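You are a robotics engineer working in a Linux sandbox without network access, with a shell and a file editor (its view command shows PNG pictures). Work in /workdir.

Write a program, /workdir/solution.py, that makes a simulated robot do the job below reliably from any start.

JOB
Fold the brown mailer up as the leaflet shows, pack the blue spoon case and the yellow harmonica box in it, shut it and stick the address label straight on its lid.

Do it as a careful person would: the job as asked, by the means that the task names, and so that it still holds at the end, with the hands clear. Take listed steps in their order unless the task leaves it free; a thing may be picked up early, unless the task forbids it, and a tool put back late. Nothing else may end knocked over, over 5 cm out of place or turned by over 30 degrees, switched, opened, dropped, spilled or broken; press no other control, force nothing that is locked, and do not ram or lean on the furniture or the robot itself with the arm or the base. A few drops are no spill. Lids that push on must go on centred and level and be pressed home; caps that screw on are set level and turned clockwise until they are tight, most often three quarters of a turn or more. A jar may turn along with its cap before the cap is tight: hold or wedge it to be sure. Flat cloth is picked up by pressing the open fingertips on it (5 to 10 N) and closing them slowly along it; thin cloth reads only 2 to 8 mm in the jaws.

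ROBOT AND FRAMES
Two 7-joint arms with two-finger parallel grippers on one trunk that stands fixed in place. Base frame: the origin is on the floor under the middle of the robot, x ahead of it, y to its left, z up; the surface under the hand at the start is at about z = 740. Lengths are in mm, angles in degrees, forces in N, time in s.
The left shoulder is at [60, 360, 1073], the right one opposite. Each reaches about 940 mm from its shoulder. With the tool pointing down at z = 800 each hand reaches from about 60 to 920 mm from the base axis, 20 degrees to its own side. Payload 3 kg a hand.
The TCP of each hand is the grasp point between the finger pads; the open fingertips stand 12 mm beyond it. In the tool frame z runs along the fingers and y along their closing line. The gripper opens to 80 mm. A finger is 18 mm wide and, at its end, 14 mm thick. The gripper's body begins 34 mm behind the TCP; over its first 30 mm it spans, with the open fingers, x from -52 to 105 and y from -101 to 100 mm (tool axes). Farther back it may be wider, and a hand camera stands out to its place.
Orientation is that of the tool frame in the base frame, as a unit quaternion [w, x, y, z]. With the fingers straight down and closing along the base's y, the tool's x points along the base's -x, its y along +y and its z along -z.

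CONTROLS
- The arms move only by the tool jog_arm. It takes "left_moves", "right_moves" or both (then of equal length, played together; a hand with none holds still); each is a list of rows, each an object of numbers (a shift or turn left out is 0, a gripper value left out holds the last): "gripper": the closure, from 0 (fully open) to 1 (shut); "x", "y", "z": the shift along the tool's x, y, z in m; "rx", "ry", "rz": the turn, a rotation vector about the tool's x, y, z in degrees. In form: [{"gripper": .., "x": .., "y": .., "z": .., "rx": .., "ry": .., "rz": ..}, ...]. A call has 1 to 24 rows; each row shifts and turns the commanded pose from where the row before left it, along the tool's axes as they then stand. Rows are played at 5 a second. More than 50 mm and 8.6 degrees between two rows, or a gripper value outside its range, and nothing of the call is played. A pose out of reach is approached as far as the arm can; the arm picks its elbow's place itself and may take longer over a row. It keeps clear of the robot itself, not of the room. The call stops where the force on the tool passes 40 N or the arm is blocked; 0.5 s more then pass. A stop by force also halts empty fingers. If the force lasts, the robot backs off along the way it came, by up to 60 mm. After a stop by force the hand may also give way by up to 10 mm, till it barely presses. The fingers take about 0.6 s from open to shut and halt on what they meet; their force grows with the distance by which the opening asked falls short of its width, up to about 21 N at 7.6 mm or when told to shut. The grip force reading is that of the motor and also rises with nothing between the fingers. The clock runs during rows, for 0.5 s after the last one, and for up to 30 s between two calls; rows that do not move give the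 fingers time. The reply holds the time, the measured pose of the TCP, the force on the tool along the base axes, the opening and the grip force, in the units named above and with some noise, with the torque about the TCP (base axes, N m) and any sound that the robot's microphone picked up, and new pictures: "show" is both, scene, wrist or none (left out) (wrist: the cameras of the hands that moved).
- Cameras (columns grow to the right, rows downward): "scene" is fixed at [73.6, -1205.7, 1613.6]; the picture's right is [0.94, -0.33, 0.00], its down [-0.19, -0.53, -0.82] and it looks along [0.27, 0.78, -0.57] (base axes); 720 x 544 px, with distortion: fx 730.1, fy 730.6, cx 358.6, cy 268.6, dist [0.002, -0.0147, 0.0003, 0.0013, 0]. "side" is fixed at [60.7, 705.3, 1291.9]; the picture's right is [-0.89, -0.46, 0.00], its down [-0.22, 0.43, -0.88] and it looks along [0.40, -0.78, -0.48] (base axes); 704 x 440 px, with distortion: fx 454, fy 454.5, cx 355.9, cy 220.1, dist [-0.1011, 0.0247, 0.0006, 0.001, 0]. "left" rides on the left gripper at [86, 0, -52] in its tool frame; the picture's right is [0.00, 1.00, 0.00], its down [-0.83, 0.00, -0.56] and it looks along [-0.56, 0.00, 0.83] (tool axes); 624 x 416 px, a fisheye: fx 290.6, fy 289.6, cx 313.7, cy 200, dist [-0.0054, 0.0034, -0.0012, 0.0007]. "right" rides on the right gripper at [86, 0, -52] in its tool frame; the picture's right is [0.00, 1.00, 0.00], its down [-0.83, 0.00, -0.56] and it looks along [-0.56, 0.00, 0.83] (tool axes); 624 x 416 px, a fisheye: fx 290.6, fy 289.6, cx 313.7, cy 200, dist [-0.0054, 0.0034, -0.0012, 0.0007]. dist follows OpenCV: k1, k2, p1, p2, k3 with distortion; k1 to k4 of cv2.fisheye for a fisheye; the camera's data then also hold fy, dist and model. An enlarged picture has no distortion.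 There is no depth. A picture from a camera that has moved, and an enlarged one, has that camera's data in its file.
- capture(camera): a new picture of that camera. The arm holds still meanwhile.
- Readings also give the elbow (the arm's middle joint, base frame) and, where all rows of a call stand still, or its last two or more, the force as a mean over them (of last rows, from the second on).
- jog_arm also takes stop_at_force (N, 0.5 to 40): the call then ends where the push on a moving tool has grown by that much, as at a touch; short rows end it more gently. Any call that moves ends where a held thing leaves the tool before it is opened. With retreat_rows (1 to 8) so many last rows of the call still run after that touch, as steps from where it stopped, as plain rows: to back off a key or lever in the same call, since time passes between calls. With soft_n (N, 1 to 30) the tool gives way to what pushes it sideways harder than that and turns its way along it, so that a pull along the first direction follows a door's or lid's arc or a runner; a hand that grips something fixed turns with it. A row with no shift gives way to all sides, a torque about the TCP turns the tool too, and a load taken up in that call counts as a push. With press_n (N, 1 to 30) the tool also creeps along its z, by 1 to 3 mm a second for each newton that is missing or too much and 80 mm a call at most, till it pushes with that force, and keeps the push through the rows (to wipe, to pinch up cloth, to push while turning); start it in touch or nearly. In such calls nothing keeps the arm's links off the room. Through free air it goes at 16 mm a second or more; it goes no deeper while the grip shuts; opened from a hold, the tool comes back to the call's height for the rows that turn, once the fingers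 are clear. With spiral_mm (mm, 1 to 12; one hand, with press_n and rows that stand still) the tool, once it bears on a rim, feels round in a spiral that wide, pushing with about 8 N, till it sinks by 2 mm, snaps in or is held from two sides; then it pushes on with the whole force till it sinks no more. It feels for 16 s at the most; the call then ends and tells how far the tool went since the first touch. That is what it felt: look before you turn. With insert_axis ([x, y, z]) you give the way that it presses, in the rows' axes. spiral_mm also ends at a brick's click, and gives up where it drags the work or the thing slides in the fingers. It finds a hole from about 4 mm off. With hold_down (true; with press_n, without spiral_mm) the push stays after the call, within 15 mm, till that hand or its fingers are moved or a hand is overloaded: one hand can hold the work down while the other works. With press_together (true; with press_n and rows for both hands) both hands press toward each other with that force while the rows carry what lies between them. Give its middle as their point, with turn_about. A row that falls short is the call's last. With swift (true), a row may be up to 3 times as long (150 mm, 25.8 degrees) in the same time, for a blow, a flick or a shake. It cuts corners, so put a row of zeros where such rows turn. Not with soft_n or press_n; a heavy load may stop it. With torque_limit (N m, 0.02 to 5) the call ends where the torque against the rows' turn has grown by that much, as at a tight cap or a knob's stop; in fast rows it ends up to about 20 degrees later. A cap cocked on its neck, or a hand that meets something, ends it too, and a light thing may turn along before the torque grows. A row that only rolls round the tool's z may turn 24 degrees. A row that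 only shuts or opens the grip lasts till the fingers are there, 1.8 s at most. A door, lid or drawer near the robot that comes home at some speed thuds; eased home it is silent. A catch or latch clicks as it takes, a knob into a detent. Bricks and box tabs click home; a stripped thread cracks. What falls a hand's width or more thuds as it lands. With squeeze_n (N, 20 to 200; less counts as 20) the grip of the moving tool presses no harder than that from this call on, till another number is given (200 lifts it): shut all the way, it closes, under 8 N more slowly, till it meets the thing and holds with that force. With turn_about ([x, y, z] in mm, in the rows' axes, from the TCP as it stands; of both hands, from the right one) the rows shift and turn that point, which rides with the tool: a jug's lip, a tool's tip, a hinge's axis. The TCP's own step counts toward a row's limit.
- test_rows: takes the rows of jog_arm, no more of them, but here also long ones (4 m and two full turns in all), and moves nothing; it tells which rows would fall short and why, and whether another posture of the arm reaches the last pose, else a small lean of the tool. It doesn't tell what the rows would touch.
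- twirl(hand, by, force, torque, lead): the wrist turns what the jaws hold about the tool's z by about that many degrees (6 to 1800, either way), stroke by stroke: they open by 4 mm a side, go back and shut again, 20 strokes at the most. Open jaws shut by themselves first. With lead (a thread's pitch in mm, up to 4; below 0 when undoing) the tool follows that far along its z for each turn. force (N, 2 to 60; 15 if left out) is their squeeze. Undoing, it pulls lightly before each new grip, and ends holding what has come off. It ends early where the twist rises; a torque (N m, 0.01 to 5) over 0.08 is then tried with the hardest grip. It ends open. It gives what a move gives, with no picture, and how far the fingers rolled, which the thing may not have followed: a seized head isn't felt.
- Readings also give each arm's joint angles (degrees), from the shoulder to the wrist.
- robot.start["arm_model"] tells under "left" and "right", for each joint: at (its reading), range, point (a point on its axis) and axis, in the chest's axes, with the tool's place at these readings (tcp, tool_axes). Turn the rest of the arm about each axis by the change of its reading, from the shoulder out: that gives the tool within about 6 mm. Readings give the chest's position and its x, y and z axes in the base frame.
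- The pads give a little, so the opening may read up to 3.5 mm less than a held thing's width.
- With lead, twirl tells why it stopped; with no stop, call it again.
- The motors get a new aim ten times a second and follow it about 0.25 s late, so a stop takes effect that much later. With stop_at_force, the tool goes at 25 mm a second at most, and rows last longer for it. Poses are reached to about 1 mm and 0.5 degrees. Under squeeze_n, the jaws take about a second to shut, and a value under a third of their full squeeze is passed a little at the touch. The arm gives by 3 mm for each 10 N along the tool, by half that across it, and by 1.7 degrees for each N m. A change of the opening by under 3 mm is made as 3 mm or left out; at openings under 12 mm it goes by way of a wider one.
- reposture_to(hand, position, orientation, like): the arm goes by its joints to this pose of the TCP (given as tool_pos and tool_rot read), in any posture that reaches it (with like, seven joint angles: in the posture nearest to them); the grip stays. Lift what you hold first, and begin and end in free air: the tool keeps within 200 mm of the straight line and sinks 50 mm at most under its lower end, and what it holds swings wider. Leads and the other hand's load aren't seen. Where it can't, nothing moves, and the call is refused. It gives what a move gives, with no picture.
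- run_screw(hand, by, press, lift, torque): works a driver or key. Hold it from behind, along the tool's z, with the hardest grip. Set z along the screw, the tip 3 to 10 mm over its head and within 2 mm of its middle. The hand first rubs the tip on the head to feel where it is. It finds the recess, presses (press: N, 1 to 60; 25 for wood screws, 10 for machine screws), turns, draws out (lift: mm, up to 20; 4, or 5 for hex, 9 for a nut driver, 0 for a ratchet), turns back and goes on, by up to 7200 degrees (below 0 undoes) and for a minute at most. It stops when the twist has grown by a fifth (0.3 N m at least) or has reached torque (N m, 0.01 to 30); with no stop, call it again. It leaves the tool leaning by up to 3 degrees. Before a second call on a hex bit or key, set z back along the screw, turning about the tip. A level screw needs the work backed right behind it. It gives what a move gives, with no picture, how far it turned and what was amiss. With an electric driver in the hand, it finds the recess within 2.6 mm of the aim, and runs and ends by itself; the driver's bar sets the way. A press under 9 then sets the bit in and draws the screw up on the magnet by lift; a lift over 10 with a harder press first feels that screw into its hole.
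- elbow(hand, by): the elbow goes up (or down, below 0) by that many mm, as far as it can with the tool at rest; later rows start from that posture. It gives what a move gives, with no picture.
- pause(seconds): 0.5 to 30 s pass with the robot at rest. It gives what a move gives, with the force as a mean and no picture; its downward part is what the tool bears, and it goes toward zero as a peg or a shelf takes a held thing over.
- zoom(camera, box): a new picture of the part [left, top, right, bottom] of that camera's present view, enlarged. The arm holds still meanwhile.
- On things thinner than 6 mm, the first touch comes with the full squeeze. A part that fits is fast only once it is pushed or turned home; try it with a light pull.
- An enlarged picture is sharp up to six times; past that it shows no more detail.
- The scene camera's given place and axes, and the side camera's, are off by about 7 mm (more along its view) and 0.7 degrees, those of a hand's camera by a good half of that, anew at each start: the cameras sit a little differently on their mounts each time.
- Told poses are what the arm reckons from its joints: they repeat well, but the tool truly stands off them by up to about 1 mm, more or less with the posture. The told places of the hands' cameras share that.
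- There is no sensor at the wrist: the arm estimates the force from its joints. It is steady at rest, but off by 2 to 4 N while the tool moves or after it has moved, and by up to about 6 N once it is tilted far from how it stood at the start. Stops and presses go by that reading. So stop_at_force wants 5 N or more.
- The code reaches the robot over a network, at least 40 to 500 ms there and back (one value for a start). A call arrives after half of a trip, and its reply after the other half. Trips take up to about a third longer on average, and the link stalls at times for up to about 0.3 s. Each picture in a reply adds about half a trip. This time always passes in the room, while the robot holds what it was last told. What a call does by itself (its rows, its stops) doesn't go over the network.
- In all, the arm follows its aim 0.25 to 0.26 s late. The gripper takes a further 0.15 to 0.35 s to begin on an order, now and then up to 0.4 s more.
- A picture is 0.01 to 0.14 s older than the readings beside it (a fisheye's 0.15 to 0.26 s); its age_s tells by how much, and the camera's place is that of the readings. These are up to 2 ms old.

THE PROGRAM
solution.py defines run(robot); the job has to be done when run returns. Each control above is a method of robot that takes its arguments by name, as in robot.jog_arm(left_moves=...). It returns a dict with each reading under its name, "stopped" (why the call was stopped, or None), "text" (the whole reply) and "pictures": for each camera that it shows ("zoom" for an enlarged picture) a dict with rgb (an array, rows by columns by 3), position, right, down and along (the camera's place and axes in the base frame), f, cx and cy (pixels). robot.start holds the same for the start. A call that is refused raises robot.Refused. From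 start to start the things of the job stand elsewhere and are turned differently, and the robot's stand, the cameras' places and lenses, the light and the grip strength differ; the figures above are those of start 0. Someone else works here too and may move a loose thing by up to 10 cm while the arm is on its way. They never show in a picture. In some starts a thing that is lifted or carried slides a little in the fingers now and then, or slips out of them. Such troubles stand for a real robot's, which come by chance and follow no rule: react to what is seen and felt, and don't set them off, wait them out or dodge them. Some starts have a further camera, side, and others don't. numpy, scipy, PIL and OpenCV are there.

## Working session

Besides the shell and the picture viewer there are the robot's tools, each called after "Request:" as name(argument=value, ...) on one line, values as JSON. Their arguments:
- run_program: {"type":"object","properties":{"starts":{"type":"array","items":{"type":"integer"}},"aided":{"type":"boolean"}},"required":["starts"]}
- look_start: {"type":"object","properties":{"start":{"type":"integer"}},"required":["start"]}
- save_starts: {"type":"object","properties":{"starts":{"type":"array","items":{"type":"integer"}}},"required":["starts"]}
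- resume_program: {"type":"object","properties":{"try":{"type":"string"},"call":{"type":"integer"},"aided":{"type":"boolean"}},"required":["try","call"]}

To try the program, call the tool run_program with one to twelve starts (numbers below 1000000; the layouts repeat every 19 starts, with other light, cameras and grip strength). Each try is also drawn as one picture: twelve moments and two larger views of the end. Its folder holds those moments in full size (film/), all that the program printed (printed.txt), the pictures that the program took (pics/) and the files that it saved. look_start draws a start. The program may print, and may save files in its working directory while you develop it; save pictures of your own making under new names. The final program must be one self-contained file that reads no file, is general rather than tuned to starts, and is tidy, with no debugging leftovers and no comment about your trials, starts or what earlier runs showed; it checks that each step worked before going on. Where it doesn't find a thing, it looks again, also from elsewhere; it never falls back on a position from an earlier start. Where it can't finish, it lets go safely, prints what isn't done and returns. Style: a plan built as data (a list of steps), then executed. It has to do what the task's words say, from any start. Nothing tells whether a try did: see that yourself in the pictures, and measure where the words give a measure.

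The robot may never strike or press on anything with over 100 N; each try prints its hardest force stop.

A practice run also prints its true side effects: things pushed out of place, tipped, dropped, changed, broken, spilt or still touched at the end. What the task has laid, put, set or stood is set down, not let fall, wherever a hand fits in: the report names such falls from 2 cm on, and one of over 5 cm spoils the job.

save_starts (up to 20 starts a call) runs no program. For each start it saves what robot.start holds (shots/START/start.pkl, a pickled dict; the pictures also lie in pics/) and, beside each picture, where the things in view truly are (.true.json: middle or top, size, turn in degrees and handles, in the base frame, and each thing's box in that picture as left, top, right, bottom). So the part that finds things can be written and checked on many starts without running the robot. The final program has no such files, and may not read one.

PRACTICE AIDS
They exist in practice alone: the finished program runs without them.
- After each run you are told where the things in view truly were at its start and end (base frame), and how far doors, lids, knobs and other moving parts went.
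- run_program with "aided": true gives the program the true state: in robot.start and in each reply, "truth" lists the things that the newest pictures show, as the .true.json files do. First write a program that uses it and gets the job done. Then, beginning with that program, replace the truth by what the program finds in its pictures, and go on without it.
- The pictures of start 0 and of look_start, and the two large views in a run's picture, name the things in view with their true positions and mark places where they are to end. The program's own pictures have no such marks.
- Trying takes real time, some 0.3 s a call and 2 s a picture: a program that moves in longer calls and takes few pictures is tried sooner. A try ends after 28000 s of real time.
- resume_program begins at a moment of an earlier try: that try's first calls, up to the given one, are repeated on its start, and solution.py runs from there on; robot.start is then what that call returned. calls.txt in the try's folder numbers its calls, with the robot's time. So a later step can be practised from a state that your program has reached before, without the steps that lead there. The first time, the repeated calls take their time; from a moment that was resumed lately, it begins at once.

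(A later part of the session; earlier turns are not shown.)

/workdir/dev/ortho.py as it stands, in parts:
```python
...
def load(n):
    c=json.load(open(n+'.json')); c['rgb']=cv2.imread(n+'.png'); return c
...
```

View /tmp/v.png

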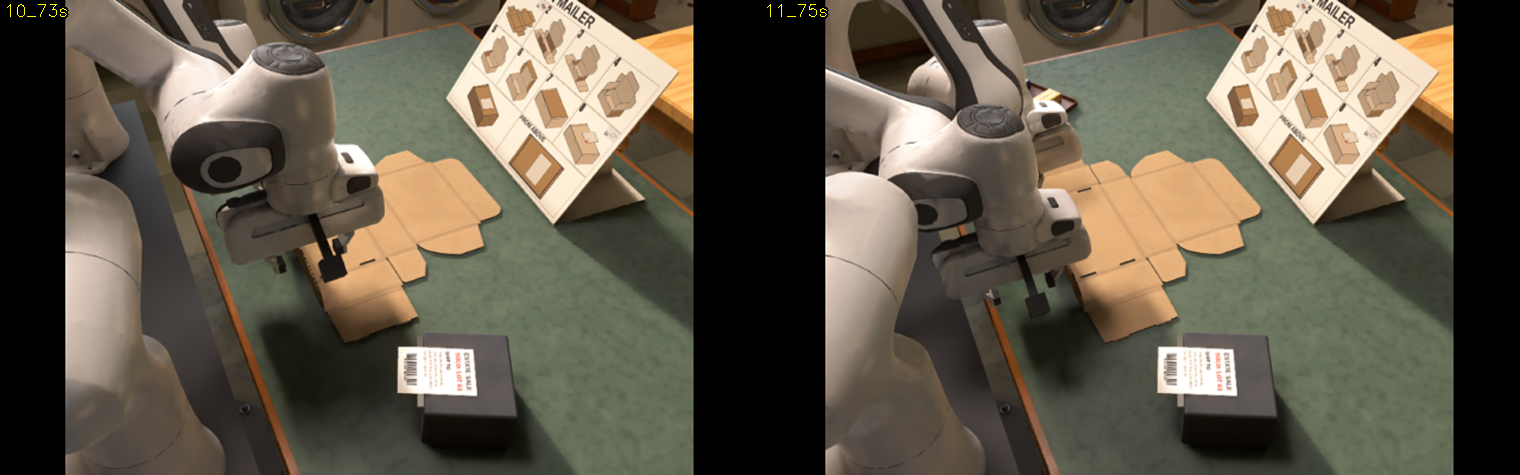

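```bash
cd /workdir && ls && cat b.sh && wc -l src/*.py dev/*.py && cat src/a_motion.py src/b_frame.py
```

```text
b.sh
dev
pics
rect_leaf.py
runs
shots
solution.py
src
start0
summ.py
#!/bin/bash
cd /workdir; cat src/a_motion.py src/b_frame.py src/dev_lab.py $(for f in "$@"; do echo src/$f.py; done) > solution.py
  140 src/a_motion.py
   36 src/b_frame.py
   59 src/dev_lab.py
   43 src/t1.py
   23 src/t2.py
   16 src/t3.py
   77 src/t4.py
  140 dev/base.py
   58 dev/dry.py
   31 dev/e1.py
   26 dev/e2.py
   12 dev/e3.py
   22 dev/e4.py
   36 dev/e5.py
   47 dev/kin.py
   18 dev/mont.py
   21 dev/ortho.py
   15 dev/tops.py
  820 total
import copy
import math
from collections import namedtuple

import cv2
import numpy as np
from scipy.spatial.transform import Rotation

HANDS = ("left", "right")
SIDE = {"left": -1, "right": 1}
HAND = {-1: "left", 1: "right"}
UP = np.array([0.0, 0.0, 1.0])

Pose = namedtuple("Pose", "p R width")


class Trouble(Exception):
    """A step did not do what it should."""


def sin(deg):
    return np.sin(np.radians(deg))


def cos(deg):
    return np.cos(np.radians(deg))


def turn(x=0.0, y=0.0, z=0.0):
    """Rotation matrix of a rotation vector given in degrees."""
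    return Rotation.from_rotvec([x, y, z], degrees=True).as_matrix()


def turn_of(R):
    return Rotation.from_matrix(R).as_rotvec(degrees=True)


def wrap(deg, period=360.0):
    return (deg + period / 2) % period - period / 2


def attitude(camera, lean=(0.0, 0.0)):
    """Fingers down, hand camera toward the azimuth `camera`, wrist leant along `lean` (degrees)."""
    return turn(-lean[1], lean[0]) @ turn(z=camera) @ np.diag([1.0, -1.0, -1.0])


class Arms:
    """Turns lists of tool poses into jog rows and keeps the commanded poses."""

    def __init__(self, robot):
        self.robot = robot
        self.state = robot.start
        self.aim = {h: self.pose(h) for h in HANDS}

    def pose(self, hand):
        w, x, y, z = self.state[hand + "_tool_rot"]
        return Pose(np.array(self.state[hand + "_tool_pos"], float),
                    Rotation.from_quat([x, y, z, w]).as_matrix(), self.state[hand + "_width"])

    def force(self, hand):
        return np.array(self.state[hand + "_contact_force"], float)

    def call(self, control, **arguments):
        reply = getattr(self.robot, control)(**arguments)
        if "left_tool_pos" in reply:
            self.state = reply
        return reply

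    def move(self, paths, step=45.0, **options):
        """Play the paths ({hand: [Pose]}) together, at most `step` mm a row."""
        stops = {h: [] for h in paths}
        last = dict(self.aim)
        for i in range(max(map(len, paths.values()))):
            goal = {h: path[min(i, len(path) - 1)] for h, path in paths.items()}
            swing = {h: turn_of(last[h].R.T @ g.R) for h, g in goal.items()}
            rows = max(max(np.linalg.norm(g.p - last[h].p) / step, np.linalg.norm(swing[h]) / 8.0)
                       for h, g in goal.items())
            rows = max(1, math.ceil(rows - 1e-6))
            for h, g in goal.items():
                a = last[h]
                stops[h] += [Pose(a.p + (g.p - a.p) * k / rows, a.R @ turn(*swing[h] * k / rows), g.width)
                             for k in range(1, rows + 1)]
                last[h] = g
        count = len(next(iter(stops.values())))
        size = math.ceil(count / math.ceil(count / 24))
        for first in range(0, count, size):
            moves = {h + "_moves": [self.row(h, s) for s in stops[h][first:first + size]] for h in paths}
            reply = self.call("jog_arm", **moves, **options)
            astray = [h for h in paths if np.linalg.norm(self.pose(h).p - self.aim[h].p) > 16]
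            if reply["stopped"] or astray or "commanded pose is now" in reply["text"]:
                self.settle()
                raise Trouble(reply["stopped"] or "an arm fell short of its pose")

    def row(self, hand, goal):
        at = self.aim[hand]
        numbers = np.r_[at.R.T @ (goal.p - at.p) / 1000, turn_of(at.R.T @ goal.R)]
        row = dict(zip(("x", "y", "z", "rx", "ry", "rz"), map(float, numbers)))
        if goal.width is not None:
            row["gripper"] = float(np.clip(1 - goal.width / 80, 0, 1))
        self.aim[hand] = goal
        return row

    def settle(self):
        """After a stop the arms aim where they stand."""
        self.aim = {h: self.pose(h)._replace(width=None) for h in HANDS}

    def shifted(self, hand, shift, width=None):
        at = self.aim[hand]
        return Pose(at.p + shift, at.R, width)

    def swing(self, hand, goal, parts=6):
        """A straight path on which the wrist rolls the way that its last joint allows."""
        def split(R):
            axis = np.cross(-UP, R[:, 2])
            size = np.linalg.norm(axis)
            tilt = axis / (size + 1e-12) * math.degrees(math.atan2(size, -R[2, 2]))
            x = turn(*-tilt) @ R[:, 0]
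            roll = SIDE[hand] * math.degrees(math.atan2(-x[1], -x[0]))
            return np.r_[tilt, 180 + SIDE[hand] * (wrap(roll - 80) + 80)]
        at = self.aim[hand]
        a, b = split(at.R), split(goal.R)
        path = []
        for f in np.linspace(0, 1, parts + 1)[1:]:
            c = a + (b - a) * f
            path.append(Pose(at.p + (goal.p - at.p) * f, turn(*c[:3]) @ attitude(c[3]), goal.width))
        return path

    def travel(self, goals, height):
        """Up to the height, across, and down to the goals ({hand: Pose})."""
        paths = {}
        for hand, goal in goals.items():
            at = self.aim[hand]
            top = Pose(np.r_[at.p[:2], max(at.p[2], height)], at.R, None)
            self.aim[hand] = top
            across = self.swing(hand, goal._replace(p=np.r_[goal.p[:2], max(goal.p[2], height)]))
            self.aim[hand] = at
            paths[hand] = [top] + across + [goal]
        self.move(paths)




TABLE = 740.0
TIP = 12.0          # the fingertips stand this far beyond the TCP
BOARD = 2.8


class Frame:
    """A place on the table: u along the mailer's length, v toward its lid, z above the table."""

    def __init__(self, x, y, yaw):
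        self.origin = np.array([x, y, TABLE])
        self.yaw = yaw
        self.R = turn(z=yaw)

    def world(self, point):
        return self.origin + np.asarray(point, float) @ self.R.T

    def local(self, point):
        return (point - self.origin) @ self.R

    def tipped(self, about, u=0.0, v=0.0):
        """This frame turned round its point `about` by so many degrees about u and v."""
        other = copy.copy(self)
        other.R = self.R @ turn(u, v)
        other.origin = self.world(about) - other.R @ np.asarray(about, float)
        return other

    def tool(self, point, camera, lean=(0, 0), width=None, contact=(0, 0, TIP), side=1):
        """The tool pose that puts its point `contact` at `point`; side -1 mirrors it in u."""
        R = attitude(camera, lean)
        p = np.asarray(point, float) - R @ contact
        if side < 0:
            p, R = p * [-1, 1, 1], np.diag([-1, 1, 1]) @ R @ np.diag([1, -1, 1])
        return Pose(self.world(p), self.R @ R, width)
```

```bash
cd /workdir && cat src/dev_lab.py src/t4.py && cat dev/dry.py
```

```text
import json
from PIL import Image
np.set_printoptions(precision=1, suppress=True, linewidth=170)
def save(p,name):
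    Image.fromarray(p['rgb']).save(name+'.png')
    json.dump({k:(v.tolist() if hasattr(v,'tolist') else v) for k,v in p.items() if k!='rgb'},open(name+'.json','w'))
def project(c,P):
    d=np.asarray(P,float)-np.asarray(c['position'])
    x,y,z=d@np.asarray(c['right']),d@np.asarray(c['down']),d@np.asarray(c['along'])
    k=c.get('dist'); m=c.get('model')
    if m=='fisheye':
        r=np.hypot(x,y)+1e-9; t=np.arctan2(r,z); t2=t*t
        td=t*(1+t2*(k[0]+t2*(k[1]+t2*(k[2]+t2*k[3])))); a,b=x/r*td,y/r*td
    else:
        z=np.maximum(z,1e-3); a,b=x/z,y/z
        if m=='radial':
            r2=np.minimum(a*a+b*b,2); g=1+r2*(k[0]+r2*(k[1]+r2*k[4]))
            a,b=a*g+2*k[2]*a*b+k[3]*(r2+2*a*a),b*g+k[2]*(r2+2*b*b)+2*k[3]*a*b
    return np.stack([c['cx']+c['f']*a,c['cy']+c.get('fy',c['f'])*b],-1)
class Lab(Arms):
    def __init__(s,robot):
        super().__init__(robot); s.truth={}; s.n=0; s.prev={}; s.cams={}; s.note(robot.start); s.heard=[]
    def note(s,r):
        s.cams.update(r.get('pictures') or {})
        t=r.get('truth')
        if t:
            if isinstance(t,dict): t=t.get('things',t)
            for x in t: s.truth[x['name']]=x
    def call(s,control,**a):
        r=super().call(control,**a); s.n+=1; s.note(r)
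        extra=[l for l in r['text'].split('\n') if l.strip() and not l.startswith(('truth','time:','left_','right_','chest ','left joints','right joints','stops so far'))]
        if extra and control not in('capture','zoom'): print(f'  TEXT[{s.n}]',' | '.join(extra)[:300])
        return r
    def look(s):
        for c in ('scene','side'):
            try: s.call('capture',camera=c)
            except s.robot.Refused: pass
    def true_box(s):
        m=s.truth['brown mailer']; return Frame(m['centre'][0],m['centre'][1],m['yaw'])
    def log(s,tag,F,pic=True,hs=HANDS,q=False):
        if pic is True: s.look()
        elif pic: s.call('capture',camera=pic)
        o=f'[{s.n}] {tag:8s}'
        for h in hs:
            o+=f' {h[0].upper()}{F.local(s.pose(h).p)} F{(F.R.T@s.force(h)).round().astype(int)} w{s.state[h+"_width"]:.0f}'
            if q: o+=f' q{np.round(s.state[h+"_joint angles"]).astype(int)}'
        now={k.replace('brown mailer ',''):v['now'] for k,v in s.truth.items() if 'now' in v}
        m=s.truth.get('brown mailer')
        if m: o+=f" box{F.local(np.array(m['centre'],float)).round().astype(int)} {m['yaw']:.0f} {m.get('tilt')}"
        ab=lambda k:''.join(w[0] if i<len(k.split())-1 else w[:3] for i,w in enumerate(k.split()))
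        o+=' '+' '.join(f'{ab(k)}={v:.0f}' for k,v in now.items() if abs(v-s.prev.get(k,0))>.9); s.prev.update({k:v for k,v in now.items() if abs(v-s.prev.get(k,0))>.9})
        print(o.replace('  ',' ').replace('[ ','['))
    def view(s,name,P,w=170,cams=('scene','side')):
        for cam in cams:
            if cam not in s.cams: continue
            c=s.cams[cam]; q=project(c,P); k=w*c['f']/np.linalg.norm(P-c['position'])
            H,W=c['rgb'].shape[:2]
            box=[max(q[0]-k,0),max(q[1]-k*.8,0),min(q[0]+k,W),min(q[1]+k*.8,H)]
            save(s.call('zoom',camera=cam,box=[int(b) for b in box])['pictures']['zoom'],f'{name}_{cam}')
def arc(hinge, radius, angle, sign):
    return hinge[0] + sign * radius * cos(angle), hinge[1] + radius * sin(angle)
def span(a, b, step):
    return np.linspace(a, b, max(1, math.ceil(abs(b - a) / step)) + 1)
ramp = np.interp

def front_wall(g, F):
    hold = lambda dz: F.tool((0, 30, BOARD + dz), -90, (0, 42), 60, (-9, 0, TIP))
    push = lambda v, z, t=0: F.tool((0, v, z), -90, (0, -t), 0, (-9, 0, TIP))
    g.travel({'right': hold(20), 'left': push(-131, 20)}, 860)
    g.move({'right': [hold(4)], 'left': [push(-131, 4)]}, step=10)
    g.move({'right': [hold(-4.5)], 'left': [push(-131, -3)]}, step=.7); g.log('down', F, 0)
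    z0 = F.local(g.pose('left').p)[2] - TIP; z = z0
    g.move({'left': [push(-131, z)]}, step=.7)
    while F.local(g.pose('left').p)[2] - TIP < z0 + .25:
        z += .3; g.move({'left': [push(-131, z)]})
    v = -131
    while (F.R.T @ g.force('left'))[1] > -9 and v < -105:
        v += 2.5; g.move({'left': [push(v, z)]}, step=.8)
    hv = F.local(g.pose('left').p)[1] + 9 + 59; r = hv - v
    A = lambda a: push(*arc((hv, z), r, a, -1))
    g.move({'left': [A(a) for a in (1.5, 3, 6, 10, 15, 20, 25, 30, 35, 40, 44)]}); g.log('lift', F, 'scene')
    g.move({'left': [A(a) for a in (38, 32, 26)] + [push(*arc((hv, z), 62, 20, -1)), push(hv-68, 18)]})
    Q = lambda a: push(*arc((hv - 5, BOARD), ramp(a, [0, 40, 70], [50, 50, 44]), a, -1), ramp(a,[70,130],[20,30]))
    g.move({'left': [push(hv-68, 10, 20), push(hv-56, 9, 20)] + [Q(a) for a in span(12, 150, 6)]})
    g.call('pause', seconds=3); g.log('over', F, 'scene')
    g.move({'left': [Q(a) for a in span(144, 64, 8)]})
    g.move({'right': [hold(8)]}, step=3); g.log('front', F, 'scene')

def drag(g, F, G):
    at = lambda H, dz: {h: [H.tool((150, 0, BOARD + dz), -60, width=0, side=SIDE[h])] for h in HANDS}
    g.travel({h: p[0] for h, p in at(F, 20).items()}, 860); g.move(at(F, 4), step=15); g.move(at(F, -3), step=.7)
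    way = [Frame(*(F.origin + (G.origin - F.origin) * f)[:2], F.yaw + (G.yaw - F.yaw) * f) for f in np.linspace(0, 1, 7)[1:]]
    g.move({h: [at(H, -3)[h][0] for H in way] for h in HANDS}, step=8); g.move(at(G, 3), step=1.5); g.move(at(G, 100)); g.log('dragged', G, 'scene')

def grip(F, s, width=0, wall=90, dz=0):
    return F.tipped((0, -64, 1.4), u=90 - wall).tool((76, -64, 47 + dz), 0, (15, 0), width, (0, 0, 0), s)

def pinch(g, F, s):
    h = HAND[s]
    g.travel({h: grip(F, s, 40, 86, 40), HAND[-s]: F.tool((170, -80, 130), 0, width=70, side=-s)}, 880)
    g.move({h: [grip(F, s, 40, 86)]}, step=15); g.move({h: [grip(F, s, 0, 86)]}); g.call('pause', seconds=.5); g.log('pinch', F, 'scene', q=True)

def front_ear(g, F, s):
    h = HAND[s]
    E = lambda a, z=30: F.tool((100 + 44 * cos(a) + 12 * sin(a), -66 + 44 * sin(a) - 12 * cos(a) - 42, z), 0, width=70, side=s)
    g.move({h: [E(-32, 90), E(-32)]}, step=25)
    g.move({h: [E(a) for a in span(-32, 156, 10)]}); g.call('pause', seconds=3); g.log('ear', F)
    g.move({h: [E(a) for a in span(150, 70, 10)] + [E(70, 90)]}); g.log('free', F)

def back_wall(g, F, s):
    h, o = HAND[s], HAND[-s]
    P = lambda u, v, z, lean, cam=0: F.tool((u, v, z), cam, (lean * cos(cam), lean * sin(cam)), 0, side=s)
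    G = lambda a: F.tipped((-s * 103, 0, 0), v=-s * a)
    g.travel({h: P(115, 270, 60, 25)}, 900)
    g.move({h: [P(112, 270, 14, 25)], o: [grip(G(15), -s)]}, step=10); g.log('roll', F, q=True)
    g.move({h: [P(84, 270, 16, 28), P(79, 270, 30, 38)]}, step=6)
    def A(e):
        v, z = arc((64, 1.4), 203, e, 1)
        return P(79, v + 18 * sin(e), z - 27, 38)
    g.move({h: [A(e) for e in span(16.5, 21, 1)], o: [grip(G(a), -s) for a in (12.5, 10, 7.5, 5, 2.5, 0)]}); g.log('under', F)
    g.move({h: [A(e) for e in span(21, 45, 1.5)]}); g.log('45', F)
    g.move({h: [A(e) for e in span(45, 68, 1.5)]}); g.log('68', F, q=True)
    v, z = arc((64, 1.4), 203, 68, 1)
    W = lambda a, lean=45: F.tool((-55, *arc((65, 1.4), 53, a, 1)), 90, (0, lean), 0, (-9, 0, TIP), s)
    g.move({h: [P(79 - 20 * f, v + 17 - 16 * f, z - 27 - 20 * f, 38 + 7 * f, 90 * f) for f in span(0, 1, .1)]}); g.log('yawed', F, q=True)
    g.move({h: [P(-30, 108, 70, 45, 90), W(62)]}, step=12); g.log('wedge', F, q=True)
    g.move({h: [W(a) for a in span(62, 100, 5)]}); g.log('100', F)
    g.move({h: [W(a) for a in span(100, 125, 4)]}); g.call('pause', seconds=3); g.log('125', F, q=True)
    g.view('b', F.world((0, 40, 110)), 240)
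    g.move({h: [W(a) for a in span(120, 60, 8)] + [P(-55, 190, 60, 45, 90)]}); g.log('back', F)

def run(robot):
    g = Lab(robot); F = g.true_box()
    drag(g, F, Frame(385, -60, -90)); F = g.true_box()
    front_wall(g, F); F = g.true_box()
    pinch(g, F, -1); front_ear(g, F, 1); back_wall(g, F, 1)
"""kinematic dry run of solution.py: joint limits and arm-to-arm gaps"""
import sys; sys.path.insert(0,'/workdir/dev')
from kin import *
import importlib.util, glob
def segd(a,b,c,d):
    t=np.linspace(0,1,9)[:,None]; P=a+(b-a)*t; e=d-c
    u=np.clip((P-c)@e/(e@e+1e-9),0,1)[:,None]; return np.linalg.norm(P-c-u*e,axis=1).min()
def caps(h,q):
    F=chain(h,q); P=lambda i,*p:(F[i]@[*p,1])[:3]
    return {'upper':(P(1,0,0,0),P(2,0,0,-70),62),'elbow':(P(3,0,0,-55),P(3,0,0,55),60),'fore':(P(3,-82.5,60,0),P(4,0,0,-220),62),
      'fore2':(P(4,0,30,-220),P(4,0,85,-20),42),'wrist':(P(5,0,0,-75),P(5,0,0,10),52),'w6':(P(5,88,35,0),P(5,88,-50,0),48),'w7':(P(6,0,0,50),P(6,0,0,90),48),
      'w7b':(P(6,25,25,82),P(6,45,45,82),26),
      'hand':(P(7,0,-72,-88),P(7,0,72,-88),33),'hand2':(P(7,0,-80,-55),P(7,0,80,-55),22),'cam':(P(7,86,0,-52),P(7,40,0,-90),22)}
def gap(ql,qr):
    a,b=caps('left',ql),caps('right',qr)
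    return min((segd(x[0],x[1],y[0],y[1])-x[2]-y[2],k,l) for k,x in a.items() for l,y in b.items())
class Dry:
    class Refused(Exception): pass
    def __init__(s,n):
        s.start=pickle.load(open(f'/workdir/shots/{n}/start.pkl','rb'))
        t=[]
        for f in glob.glob(f'/workdir/shots/{n}/pics/*.true.json'):
            j=json.load(open(f)); t+=j['things'] if isinstance(j,dict) else j
        s.start['truth']=t; s.q={h:np.array(s.start[h+'_joint angles']) for h in HANDS}; s.t=0
        s.cmd={h:(np.array(s.start[h+'_tool_pos']),quat(s.start[h+'_tool_rot'])) for h in HANDS}; s.w={h:80 for h in HANDS}; s.n=0
    def reply(s,**k):
        r={**s.start,'text':'','time':s.t,**k}
        for h in HANDS:
            p,R=s.cmd[h]; x,y,z,w=Rot.from_matrix(R).as_quat()
            r[h+'_tool_pos']=p; r[h+'_tool_rot']=[w,x,y,z]; r[h+'_joint angles']=s.q[h]; r[h+'_width']=s.w[h]
        return r
    def jog_arm(s,left_moves=None,right_moves=None,**k):
        mv={h:m for h,m in zip(HANDS,(left_moves,right_moves)) if m}; s.n+=1
        worst=(1e9,); bad=[]
        for i in range(len(next(iter(mv.values())))):
            for h,m in mv.items():
                r=m[i]; p,R=s.cmd[h]; d=np.array([r.get(a,0) for a in 'xyz'])*1000; rv=np.array([r.get('r'+a,0) for a in 'xyz'])
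                assert np.linalg.norm(d)<=50.01 and (np.linalg.norm(rv)<=8.6 or k.get('swift') or np.linalg.norm(rv[:2])<1e-6),(d,rv)
                s.cmd[h]=(p+R@d,R@Rot.from_rotvec(np.radians(rv)).as_matrix())
                if 'gripper' in r: s.w[h]=80*(1-r['gripper'])
                s.q[h],e=ik(h,s.q[h],*s.cmd[h])
                if e>1: bad.append((h,i,round(e),s.q[h].round()))
            worst=min(worst,gap(s.q['left'],s.q['right'])); s.t+=.2
        s.t+=.7
        if bad: print('  DRY short',s.n,bad[0],len(bad))
        if worst[0]<25: print('  DRY gap',s.n,worst)
        if '-v' in sys.argv: print('  DRY',s.n,{h:s.q[h].round() for h in mv},round(worst[0]),worst[1:])
        return s.reply()
    def capture(s,camera): return s.reply()
    def pause(s,seconds): return s.reply()
    def zoom(s,camera,box): return s.reply(pictures={'zoom':s.start['pictures']['scene']})
    def elbow(s,hand,by): return s.reply()
    def reposture_to(s,hand,position,orientation,like=None):
        s.cmd[hand]=(np.array(position),quat(orientation)); s.q[hand],e=ik(hand,s.q[hand] if like is None else like,*s.cmd[hand],n=100); return s.reply()
if __name__=='__main__':
    import os
    sp=importlib.util.spec_from_file_location('sol','/workdir/solution.py'); m=importlib.util.module_from_spec(sp); sp.loader.exec_module(m)
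    os.makedirs('/tmp/dry',exist_ok=True); os.chdir('/tmp/dry'); m.run(Dry(int(sys.argv[1])))
```

View /workdir/start0/pics/000_scene.png

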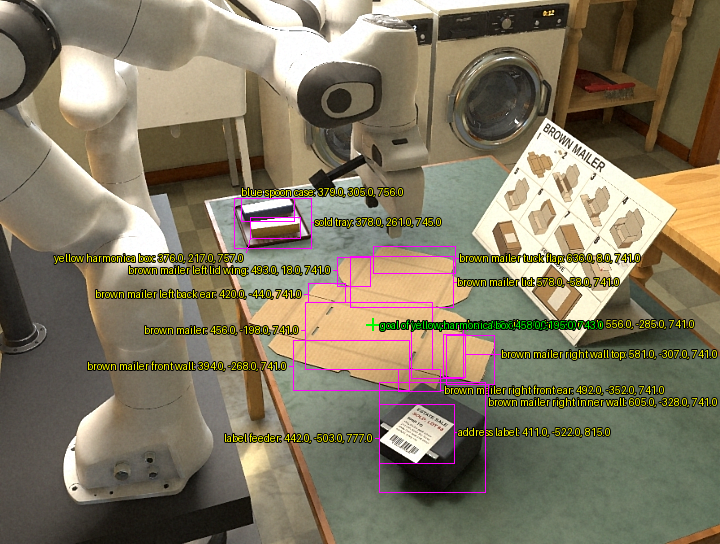

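```bash
cd /workdir && ls runs | tail -8; ls runs/035_start*/ runs/035_start*/film; cat runs/035_start*/printed.txt; ls pics; ls runs/00[2-4]*/; cat dev/kin.py dev/mont.py
```

```text
028_start10
029_start10
030_start10
031_start10
032_start10
033_start10
034_start10
035_start10
runs/035_start10/:
calls.txt
film
film.png
pics
printed.txt
solution.py

runs/035_start10/film:
00_0s.png
01_5s.png
02_16s.png
03_22s.png
04_32s.png
05_37s.png
06_48s.png
07_56s.png
08_61s.png
09_62s.png
10_73s.png
11_75s.png
[7] dragged L[-150.1  -0.3 114.6] F[2 0 0] w0 R[150.8 -0.1 114.4] F[1 0 2] w0 box[-8 4 2] -91 0 
[10] down   L[-0.2 -140.7  13.1] F[-3 -1 8] w0 R[-0. 31.5 17.7] F[6 -2 19] w60 box[0 0 1] -91 0 
[20] lift   L[-0.9 -112.8  51.5] F[-2 -9 0] w0 R[-0.3 35.5 17.9] F[3 7 14] w60 box[-1 5 1] -91 0 fwal=39
[25] over   L[0.1 -42.3 35.2] F[-3 -3 10] w0 R[-0.2 34.9 17.9] F[4 4 16] w60 box[0 4 1] -91 0 lfear=-13 rfear=-13 fwal=141
[28] front  L[-0.3 -98.1 52.3] F[1 -1 1] w0 R[0.5 31. 25.3] F[3 0 2] w60 box[0 2 1] -91 0 lfear=-1 rfear=-1 fwal=81
[33] pinch  L[-76.6 -68.3 48.1] F[1 0 1] w3 q[88  22 -26 145  94  12 -118] R[170.1 -80.3 142.4] F[0 1 2] w70 q[-11 -33 56 174 48 37 -91] box[-1 0 2] -91 0 fwal=86
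  TEXT[34] right hand out of reach, approached as far as the arm can: row 7 (row 7: the arm would meet the other arm; short by 20.0 mm and 0.0 degrees)
Traceback (most recent call last):
  File "solution.py", line 312, in run
    pinch(g, F, -1); front_ear(g, F, 1); back_wall(g, F, 1)
                     ~~~~~~~~~^^^^^^^^^
  File "solution.py", line 282, in front_ear
    g.move({h: [E(-32, 90), E(-32)]}, step=25)
    ~~~~~~^^^^^^^^^^^^^^^^^^^^^^^^^^^^^^^^^^^^
  File "solution.py", line 92, in move
    raise Trouble(reply["stopped"] or "an arm fell short of its pose")
<run_path>.Trouble: an arm fell short of its pose
runs/002_start0/:
blank_r.png
calls.txt
feeder.png
film
film.png
leaf_a.png
leaf_all.png
leaf_b.png
leaf_c.png
leaf_d.png
leaf_r.png
pics
printed.txt
solution.py

runs/003_start0/:
calls.txt
closed.json
closed.png
feeder_side.json
feeder_side.png
film
film.png
fing2_scene.json
fing2_scene.png
fing2_side.json
fing2_side.png
fing_scene.json
fing_scene.png
fing_side.json
fing_side.png
hand2_scene.json
hand2_scene.png
hand2_side.json
hand2_side.png
hand_scene.json
hand_scene.png
hand_side.json
hand_side.png
pics
printed.txt
sc.json
sc.png
sd.json
sd.png
solution.py
top0.json
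top0.png
top1.json
top1.png
top2.json
top2.png
top3.json
top3.png
topz0.json
topz0.png
topz1.json
topz1.png
topz2.json
topz2.png
topz3.json
topz3.png

runs/004_start1/:
a.json
a.png
b.json
b.png
calls.txt
film
film.png
pics
printed.txt
solution.py
import sys; sys.path.insert(0,'/workdir/dev')
from base import *
import pickle
MODEL=pickle.load(open('/workdir/shots/6/start.pkl','rb'))['arm_model']
LO,HI=np.array(MODEL['left']['range']).T
def _dh(a,d,al,th):
    ca,sa,ct,st=math.cos(al),math.sin(al),math.cos(th),math.sin(th)
    return np.array([[ct,-st,0,a],[st*ca,ct*ca,-sa,-d*sa],[st*sa,ct*sa,ca,d*ca],[0,0,0,1]])
H=math.pi/2
DH=[(0,333,0),(0,0,-H),(0,316,H),(82.5,0,H),(-82.5,384,-H),(0,0,H),(88,0,H)]
def chain(h,q):
    """frames of the seven links and the tool; q as read"""
    s=-1 if h=='left' else 1
    t=np.radians([s*q[0],q[1],s*q[2],-q[3],s*q[4],180-q[5],s*q[6]+45])
    T=np.eye(4); T[:3,3]=[60,360 if h=='left' else -360,740]; out=[]
    for (a,d,al),th in zip(DH,t): T=T@_dh(a,d,al,th); out.append(T)
    out.append(T@_dh(0,207,0,-math.pi/4+math.pi))
    return out
def fk(h,q):
    T=chain(h,q)[-1]; return T[:3,3],T[:3,:3]
def jac(h,q):
    F=chain(h,q); p=F[-1][:3,3]; s=-1 if h=='left' else 1
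    sg=[s,1,s,-1,s,-1,s]
    J=np.array([np.r_[np.cross(g*T[:3,2],p-T[:3,3]),g*T[:3,2]*200] for T,g in zip(F,sg)]).T
    return J,F
def ik(h,q,P,R,rest=None,n=30,k=.1):
    q=np.array(q,float)
    for i in range(n):
        J,F=jac(h,q); T=F[-1]
        e=np.r_[P-T[:3,3],Rot.from_matrix(R@T[:3,:3].T).as_rotvec()*200]
        if np.linalg.norm(e)<.02 and rest is None: break
        e*=min(1,60/(np.linalg.norm(e)+1e-9))
        free=np.ones(7)
        for _ in range(3):
            Jf=J*free; Ji=Jf.T@np.linalg.inv(Jf@Jf.T+4*np.eye(6))
            dq=np.degrees(Ji@e)
            if rest is not None and i<n-6: dq+=(np.eye(7)-Ji@Jf)@(free*(rest-q))*k
            bad=((q+dq<LO)|(q+dq>HI))&(free>0)
            if not bad.any(): break
            free[bad]=0
        q=np.clip(q+dq,LO,HI)
    p,Rr=fk(h,q)
    return q,np.linalg.norm(P-p)+np.linalg.norm(Rot.from_matrix(R@Rr.T).as_rotvec())*200
if __name__=='__main__':
    st=pickle.load(open('/workdir/shots/6/start.pkl','rb'))
    for h in HANDS:
        q=MODEL[h]['at']; p,R=fk(h,q); print(p,st[h+'_tool_pos'],R,quat(st[h+'_tool_rot']),chain(h,q)[3][:3,3],st[h+'_elbow'])
import sys,cv2,numpy as np
def mont(files,out,cols=2,w=700,label=True):
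    ims=[]
    for f in files:
        im=cv2.imread(f)
        if im is None: continue
        h=int(im.shape[0]*w/im.shape[1]); im=cv2.resize(im,(w,h),interpolation=cv2.INTER_AREA if w<im.shape[1] else cv2.INTER_CUBIC)
        if label:
            t=f.split('/')[-1][:-4]; cv2.putText(im,t,(4,16),0,.55,(0,0,0),3); cv2.putText(im,t,(4,16),0,.55,(0,255,255),1)
        ims.append(im)
    rows=[]
    for i in range(0,len(ims),cols):
        r=ims[i:i+cols]; H=max(x.shape[0] for x in r); row=np.zeros((H,w*cols,3),np.uint8)
        for j,x in enumerate(r): row[:x.shape[0],j*w:(j+1)*w]=x
        rows.append(row)
    cv2.imwrite(out,np.vstack(rows))
if __name__=='__main__':
    mont(sys.argv[3:],'/tmp/v.png',int(sys.argv[1]),int(sys.argv[2]))
```

View /workdir/runs/002_start0/leaf_r.png

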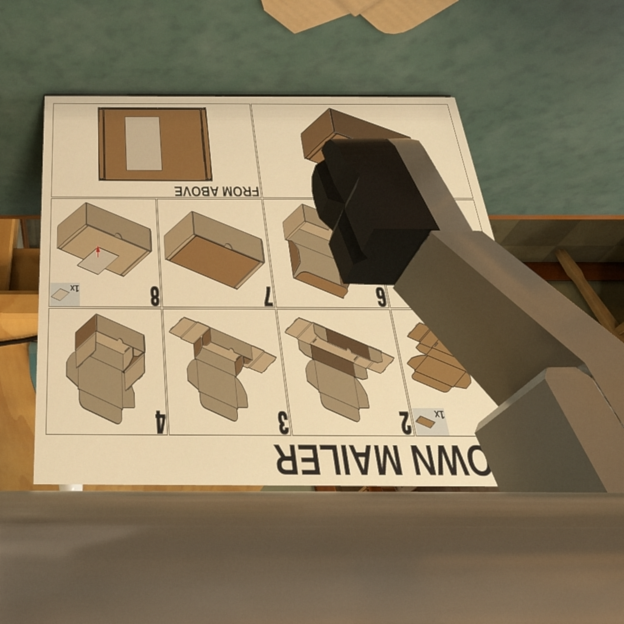

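View /workdir/runs/035_start10/film.png

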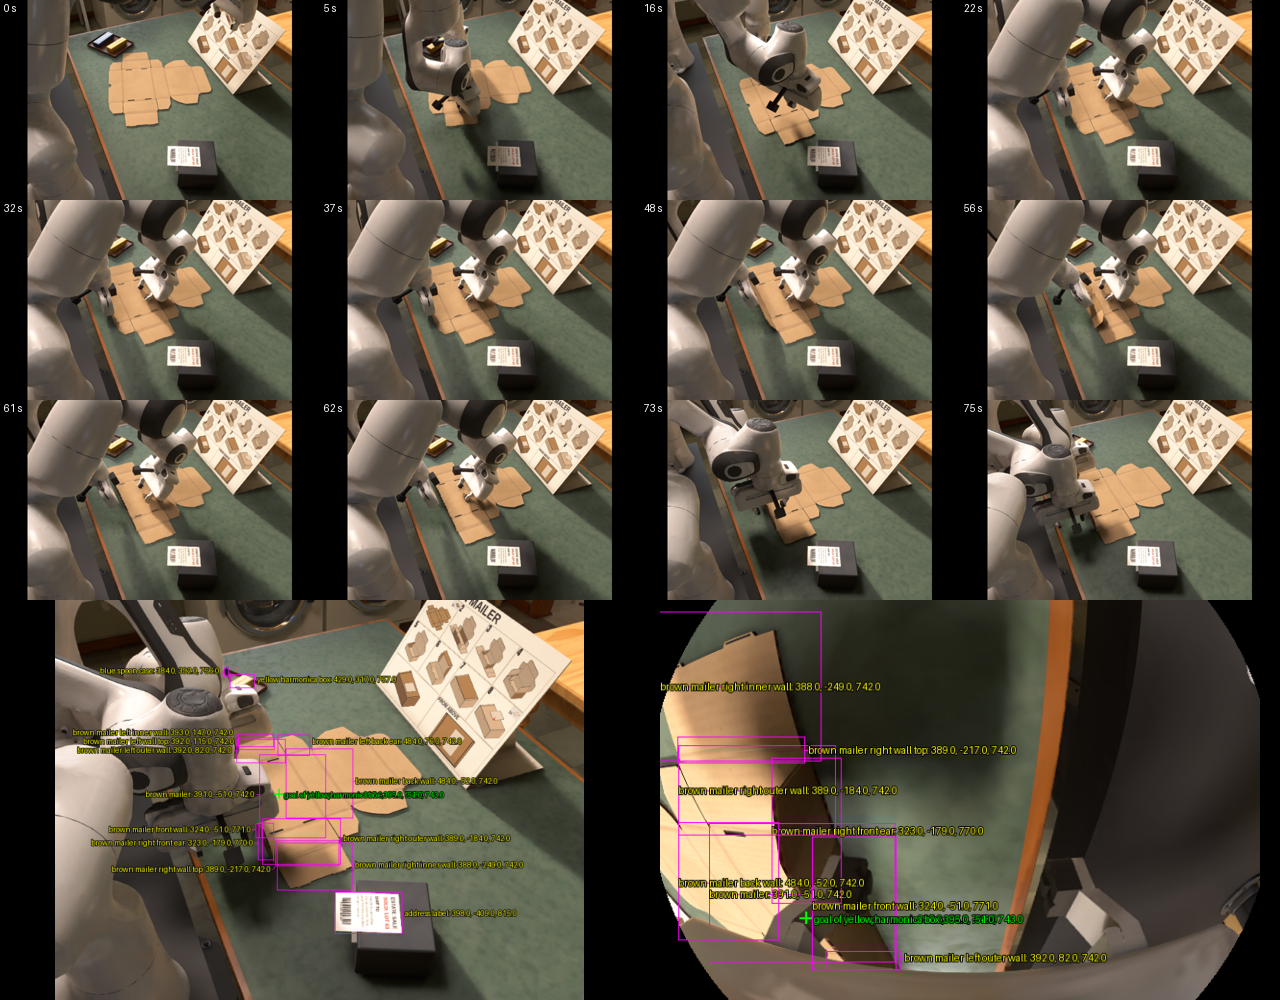

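```bash
cd /workdir && cat dev/tops.py dev/ortho.py; python3 - <<'E'
import json,glob
for n in range(19):
    t={}
    for f in glob.glob(f'shots/{n}/pics/*.true.json'):
        j=json.load(open(f)); 
        for x in (j['things'] if isinstance(j,dict) else j): t[x['name']]=x
    if n==0: print([k for k in t if 'mailer ' not in k]); print(t['brown mailer']); print(t['address label']); print(t['label feeder'])
    g=lambda k:(str([round(a) for a in t[k].get('centre',t[k].get('top'))[:2]])+' %.0f'%t[k].get('yaw',0)) if k in t else '-'
    print(n,'|'.join(g(k) for k in ('brown mailer','sold tray','label feeder','address label','blue spoon case','yellow harmonica box')), len(glob.glob(f'shots/{n}/pics/*side.png')))
E
```

```text
import sys; sys.path.insert(0,'/workdir/dev')
from ortho import *
import pickle
ims=[]
for s in [int(a) for a in sys.argv[1:]]:
    st=pickle.load(open(f'shots/{s}/start.pkl','rb'))
    c=dict(st['pictures']['scene']); c['rgb']=c['rgb'][...,::-1].copy()
    a=(-750,650,100,1000,.4)
    im=ortho(c,[0,0],-90,740,*a)
    for x in range(200,1000,100):
        y=int((1000-x)*.4); cv2.line(im,(0,y),(560,y),(0,255,255),1) if x in(200,300) else None; cv2.putText(im,str(x),(0,y),0,.35,(0,255,255))
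    cv2.putText(im,str(s),(260,20),0,.7,(0,0,255),2)
    ims.append(im)
while len(ims)%3: ims.append(ims[0]*0)
cv2.imwrite('/tmp/v.png',np.vstack([np.hstack(ims[i:i+3]) for i in range(0,len(ims),3)]))
import sys; sys.path.insert(0,'/workdir/dev')
from base import *
def load(n):
    c=json.load(open(n+'.json')); c['rgb']=cv2.imread(n+'.png'); return c
def ortho(c,ctr,yaw,z,u0,u1,v0,v1,s):
    U,V=np.meshgrid(np.arange(u0,u1,1/s),np.arange(v1,v0,-1/s))
    P=np.stack([U,V,0*U],-1)@rot([0,0,1],yaw).T+[ctr[0],ctr[1],z]
    q=project(c,P).astype(np.float32)
    return cv2.remap(c['rgb'],q[...,0],q[...,1],cv2.INTER_CUBIC)
def grid(im,u0,u1,v0,v1,s,st=20):
    for u in range(int(math.ceil(u0/st))*st,u1,st):
        x=int((u-u0)*s); cv2.line(im,(x,0),(x,12),(0,255,255)); cv2.putText(im,str(u),(x-12,26),0,.4,(0,255,255))
        for v in range(int(math.ceil(v0/st))*st,v1,st): cv2.circle(im,(x,int((v1-v)*s)),1,(255,0,0),-1)
    for v in range(int(math.ceil(v0/st))*st,v1,st):
        y=int((v1-v)*s); cv2.line(im,(0,y),(12,y),(0,255,255)); cv2.putText(im,str(v),(14,y+4),0,.4,(0,255,255))
    return im
if __name__=='__main__':
    R='runs/003_start0/'
    a=(-20,240,-140,320,3)
    ims=[grid(ortho(load(R+n),[456,-198],-41,742.8,*a),*a) for n in ('top1','top3')]
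    cv2.imwrite('/tmp/v.png',np.hstack(ims))
['brown mailer', 'blue spoon case', 'yellow harmonica box', 'address label', 'label feeder', 'sold tray']
{'name': 'brown mailer', 'centre': [456.0, -198.0, 741.0], 'size': [206.0, 128.0, 3.0], 'yaw': -41.0, 'tilt': 0, 'foot_top_z': [740.0, 743.0], 'box': [48, -35, 177, 155]}
{'name': 'address label', 'centre': [411.0, -522.0, 815.0], 'size': [66.0, 95.0, 0.0], 'yaw': -59.0, 'tilt': 0, 'foot_top_z': [814.0, 816.0]}
{'name': 'label feeder', 'centre': [442.0, -503.0, 777.0], 'size': [120.0, 118.0, 75.0], 'yaw': -59.0, 'tilt': 0, 'foot_top_z': [740.0, 815.0], 'box': [-13, 58, 30, 152]}
0 [456, -198] -41|[378, 261] 178|[442, -503] -59|[411, -522] -59|[379, 305] -179|[376, 217] 174 1
1 [467, -89] -38|[507, 336] 155|[451, -464] -110|[418, -453] -110|[525, 376] 158|[489, 296] 151 1
2 [379, -101] -88|[497, 292] 64|[423, -459] -58|[393, -478] -58|[537, 272] 67|[458, 311] 60 1
3 [431, 33] -118|[486, 389] 91|-|[354, -429] -58|[530, 390] 94|[442, 388] 87 1
4 [523, -222] -7|-|[465, -496] -96|[430, -492] -96|[559, 267] 102|[473, 253] 95 1
5 [354, -90] -118|[360, 280] -159|-|[327, -431] -115|[344, 321] -156|[376, 239] -163 1
6 [393, -62] -81|[584, 402] 46|[499, -418] -91|[463, -417] -91|[615, 371] 49|[552, 432] 42 1
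7 [401, -53] -136|[374, 231] 118|[481, -468] -122|[451, -449] -122|[413, 251] 121|[335, 210] 114 1
8 [449, -86] -109|[419, 240] 91|-|[442, -494] -74|[463, 241] 94|[375, 239] 87 1
9 [426, -93] -113|-|[429, -456] -59|[398, -475] -59|[438, 250] 121|[360, 209] 114 1
10 [423, 22] -108|[406, 354] -149|-|[398, -409] -118|[384, 392] -146|[429, 317] -153 1
11 [482, -138] -60|[491, 246] -39|[574, -560] -71|[540, -571] -71|[464, 211] -36|[519, 280] -43 1
12 [563, -29] -61|[653, 353] -66|-|[560, -475] -77|[613, 335] -63|[693, 371] -70 1
13 [351, -23] -92|[533, 246] 57|-|[420, -470] -117|[570, 223] 60|[496, 270] 53 1
14 [415, -95] -61|[423, 332] 142|[406, -421] -87|[371, -423] -87|[450, 367] 145|[396, 298] 138 1
15 [411, -217] -88|-|[468, -553] -71|[434, -564] -71|[513, 204] -44|[577, 265] -51 1
16 [353, -74] -79|[548, 309] -75|[430, -402] -74|[396, -412] -74|[505, 298] -72|[590, 320] -79 1
17 [382, 49] -75|[404, 408] -140|-|[376, -316] -69|[376, 442] -137|[433, 375] -144 1
18 [486, -87] -66|[540, 318] -135|[593, -389] -93|[558, -388] -93|[509, 349] -132|[572, 287] -139 1
```

```bash
cd /workdir && python3 dev/tops.py 2 5 7 9 13 16 17 12 4
```

```text
(no output)
```

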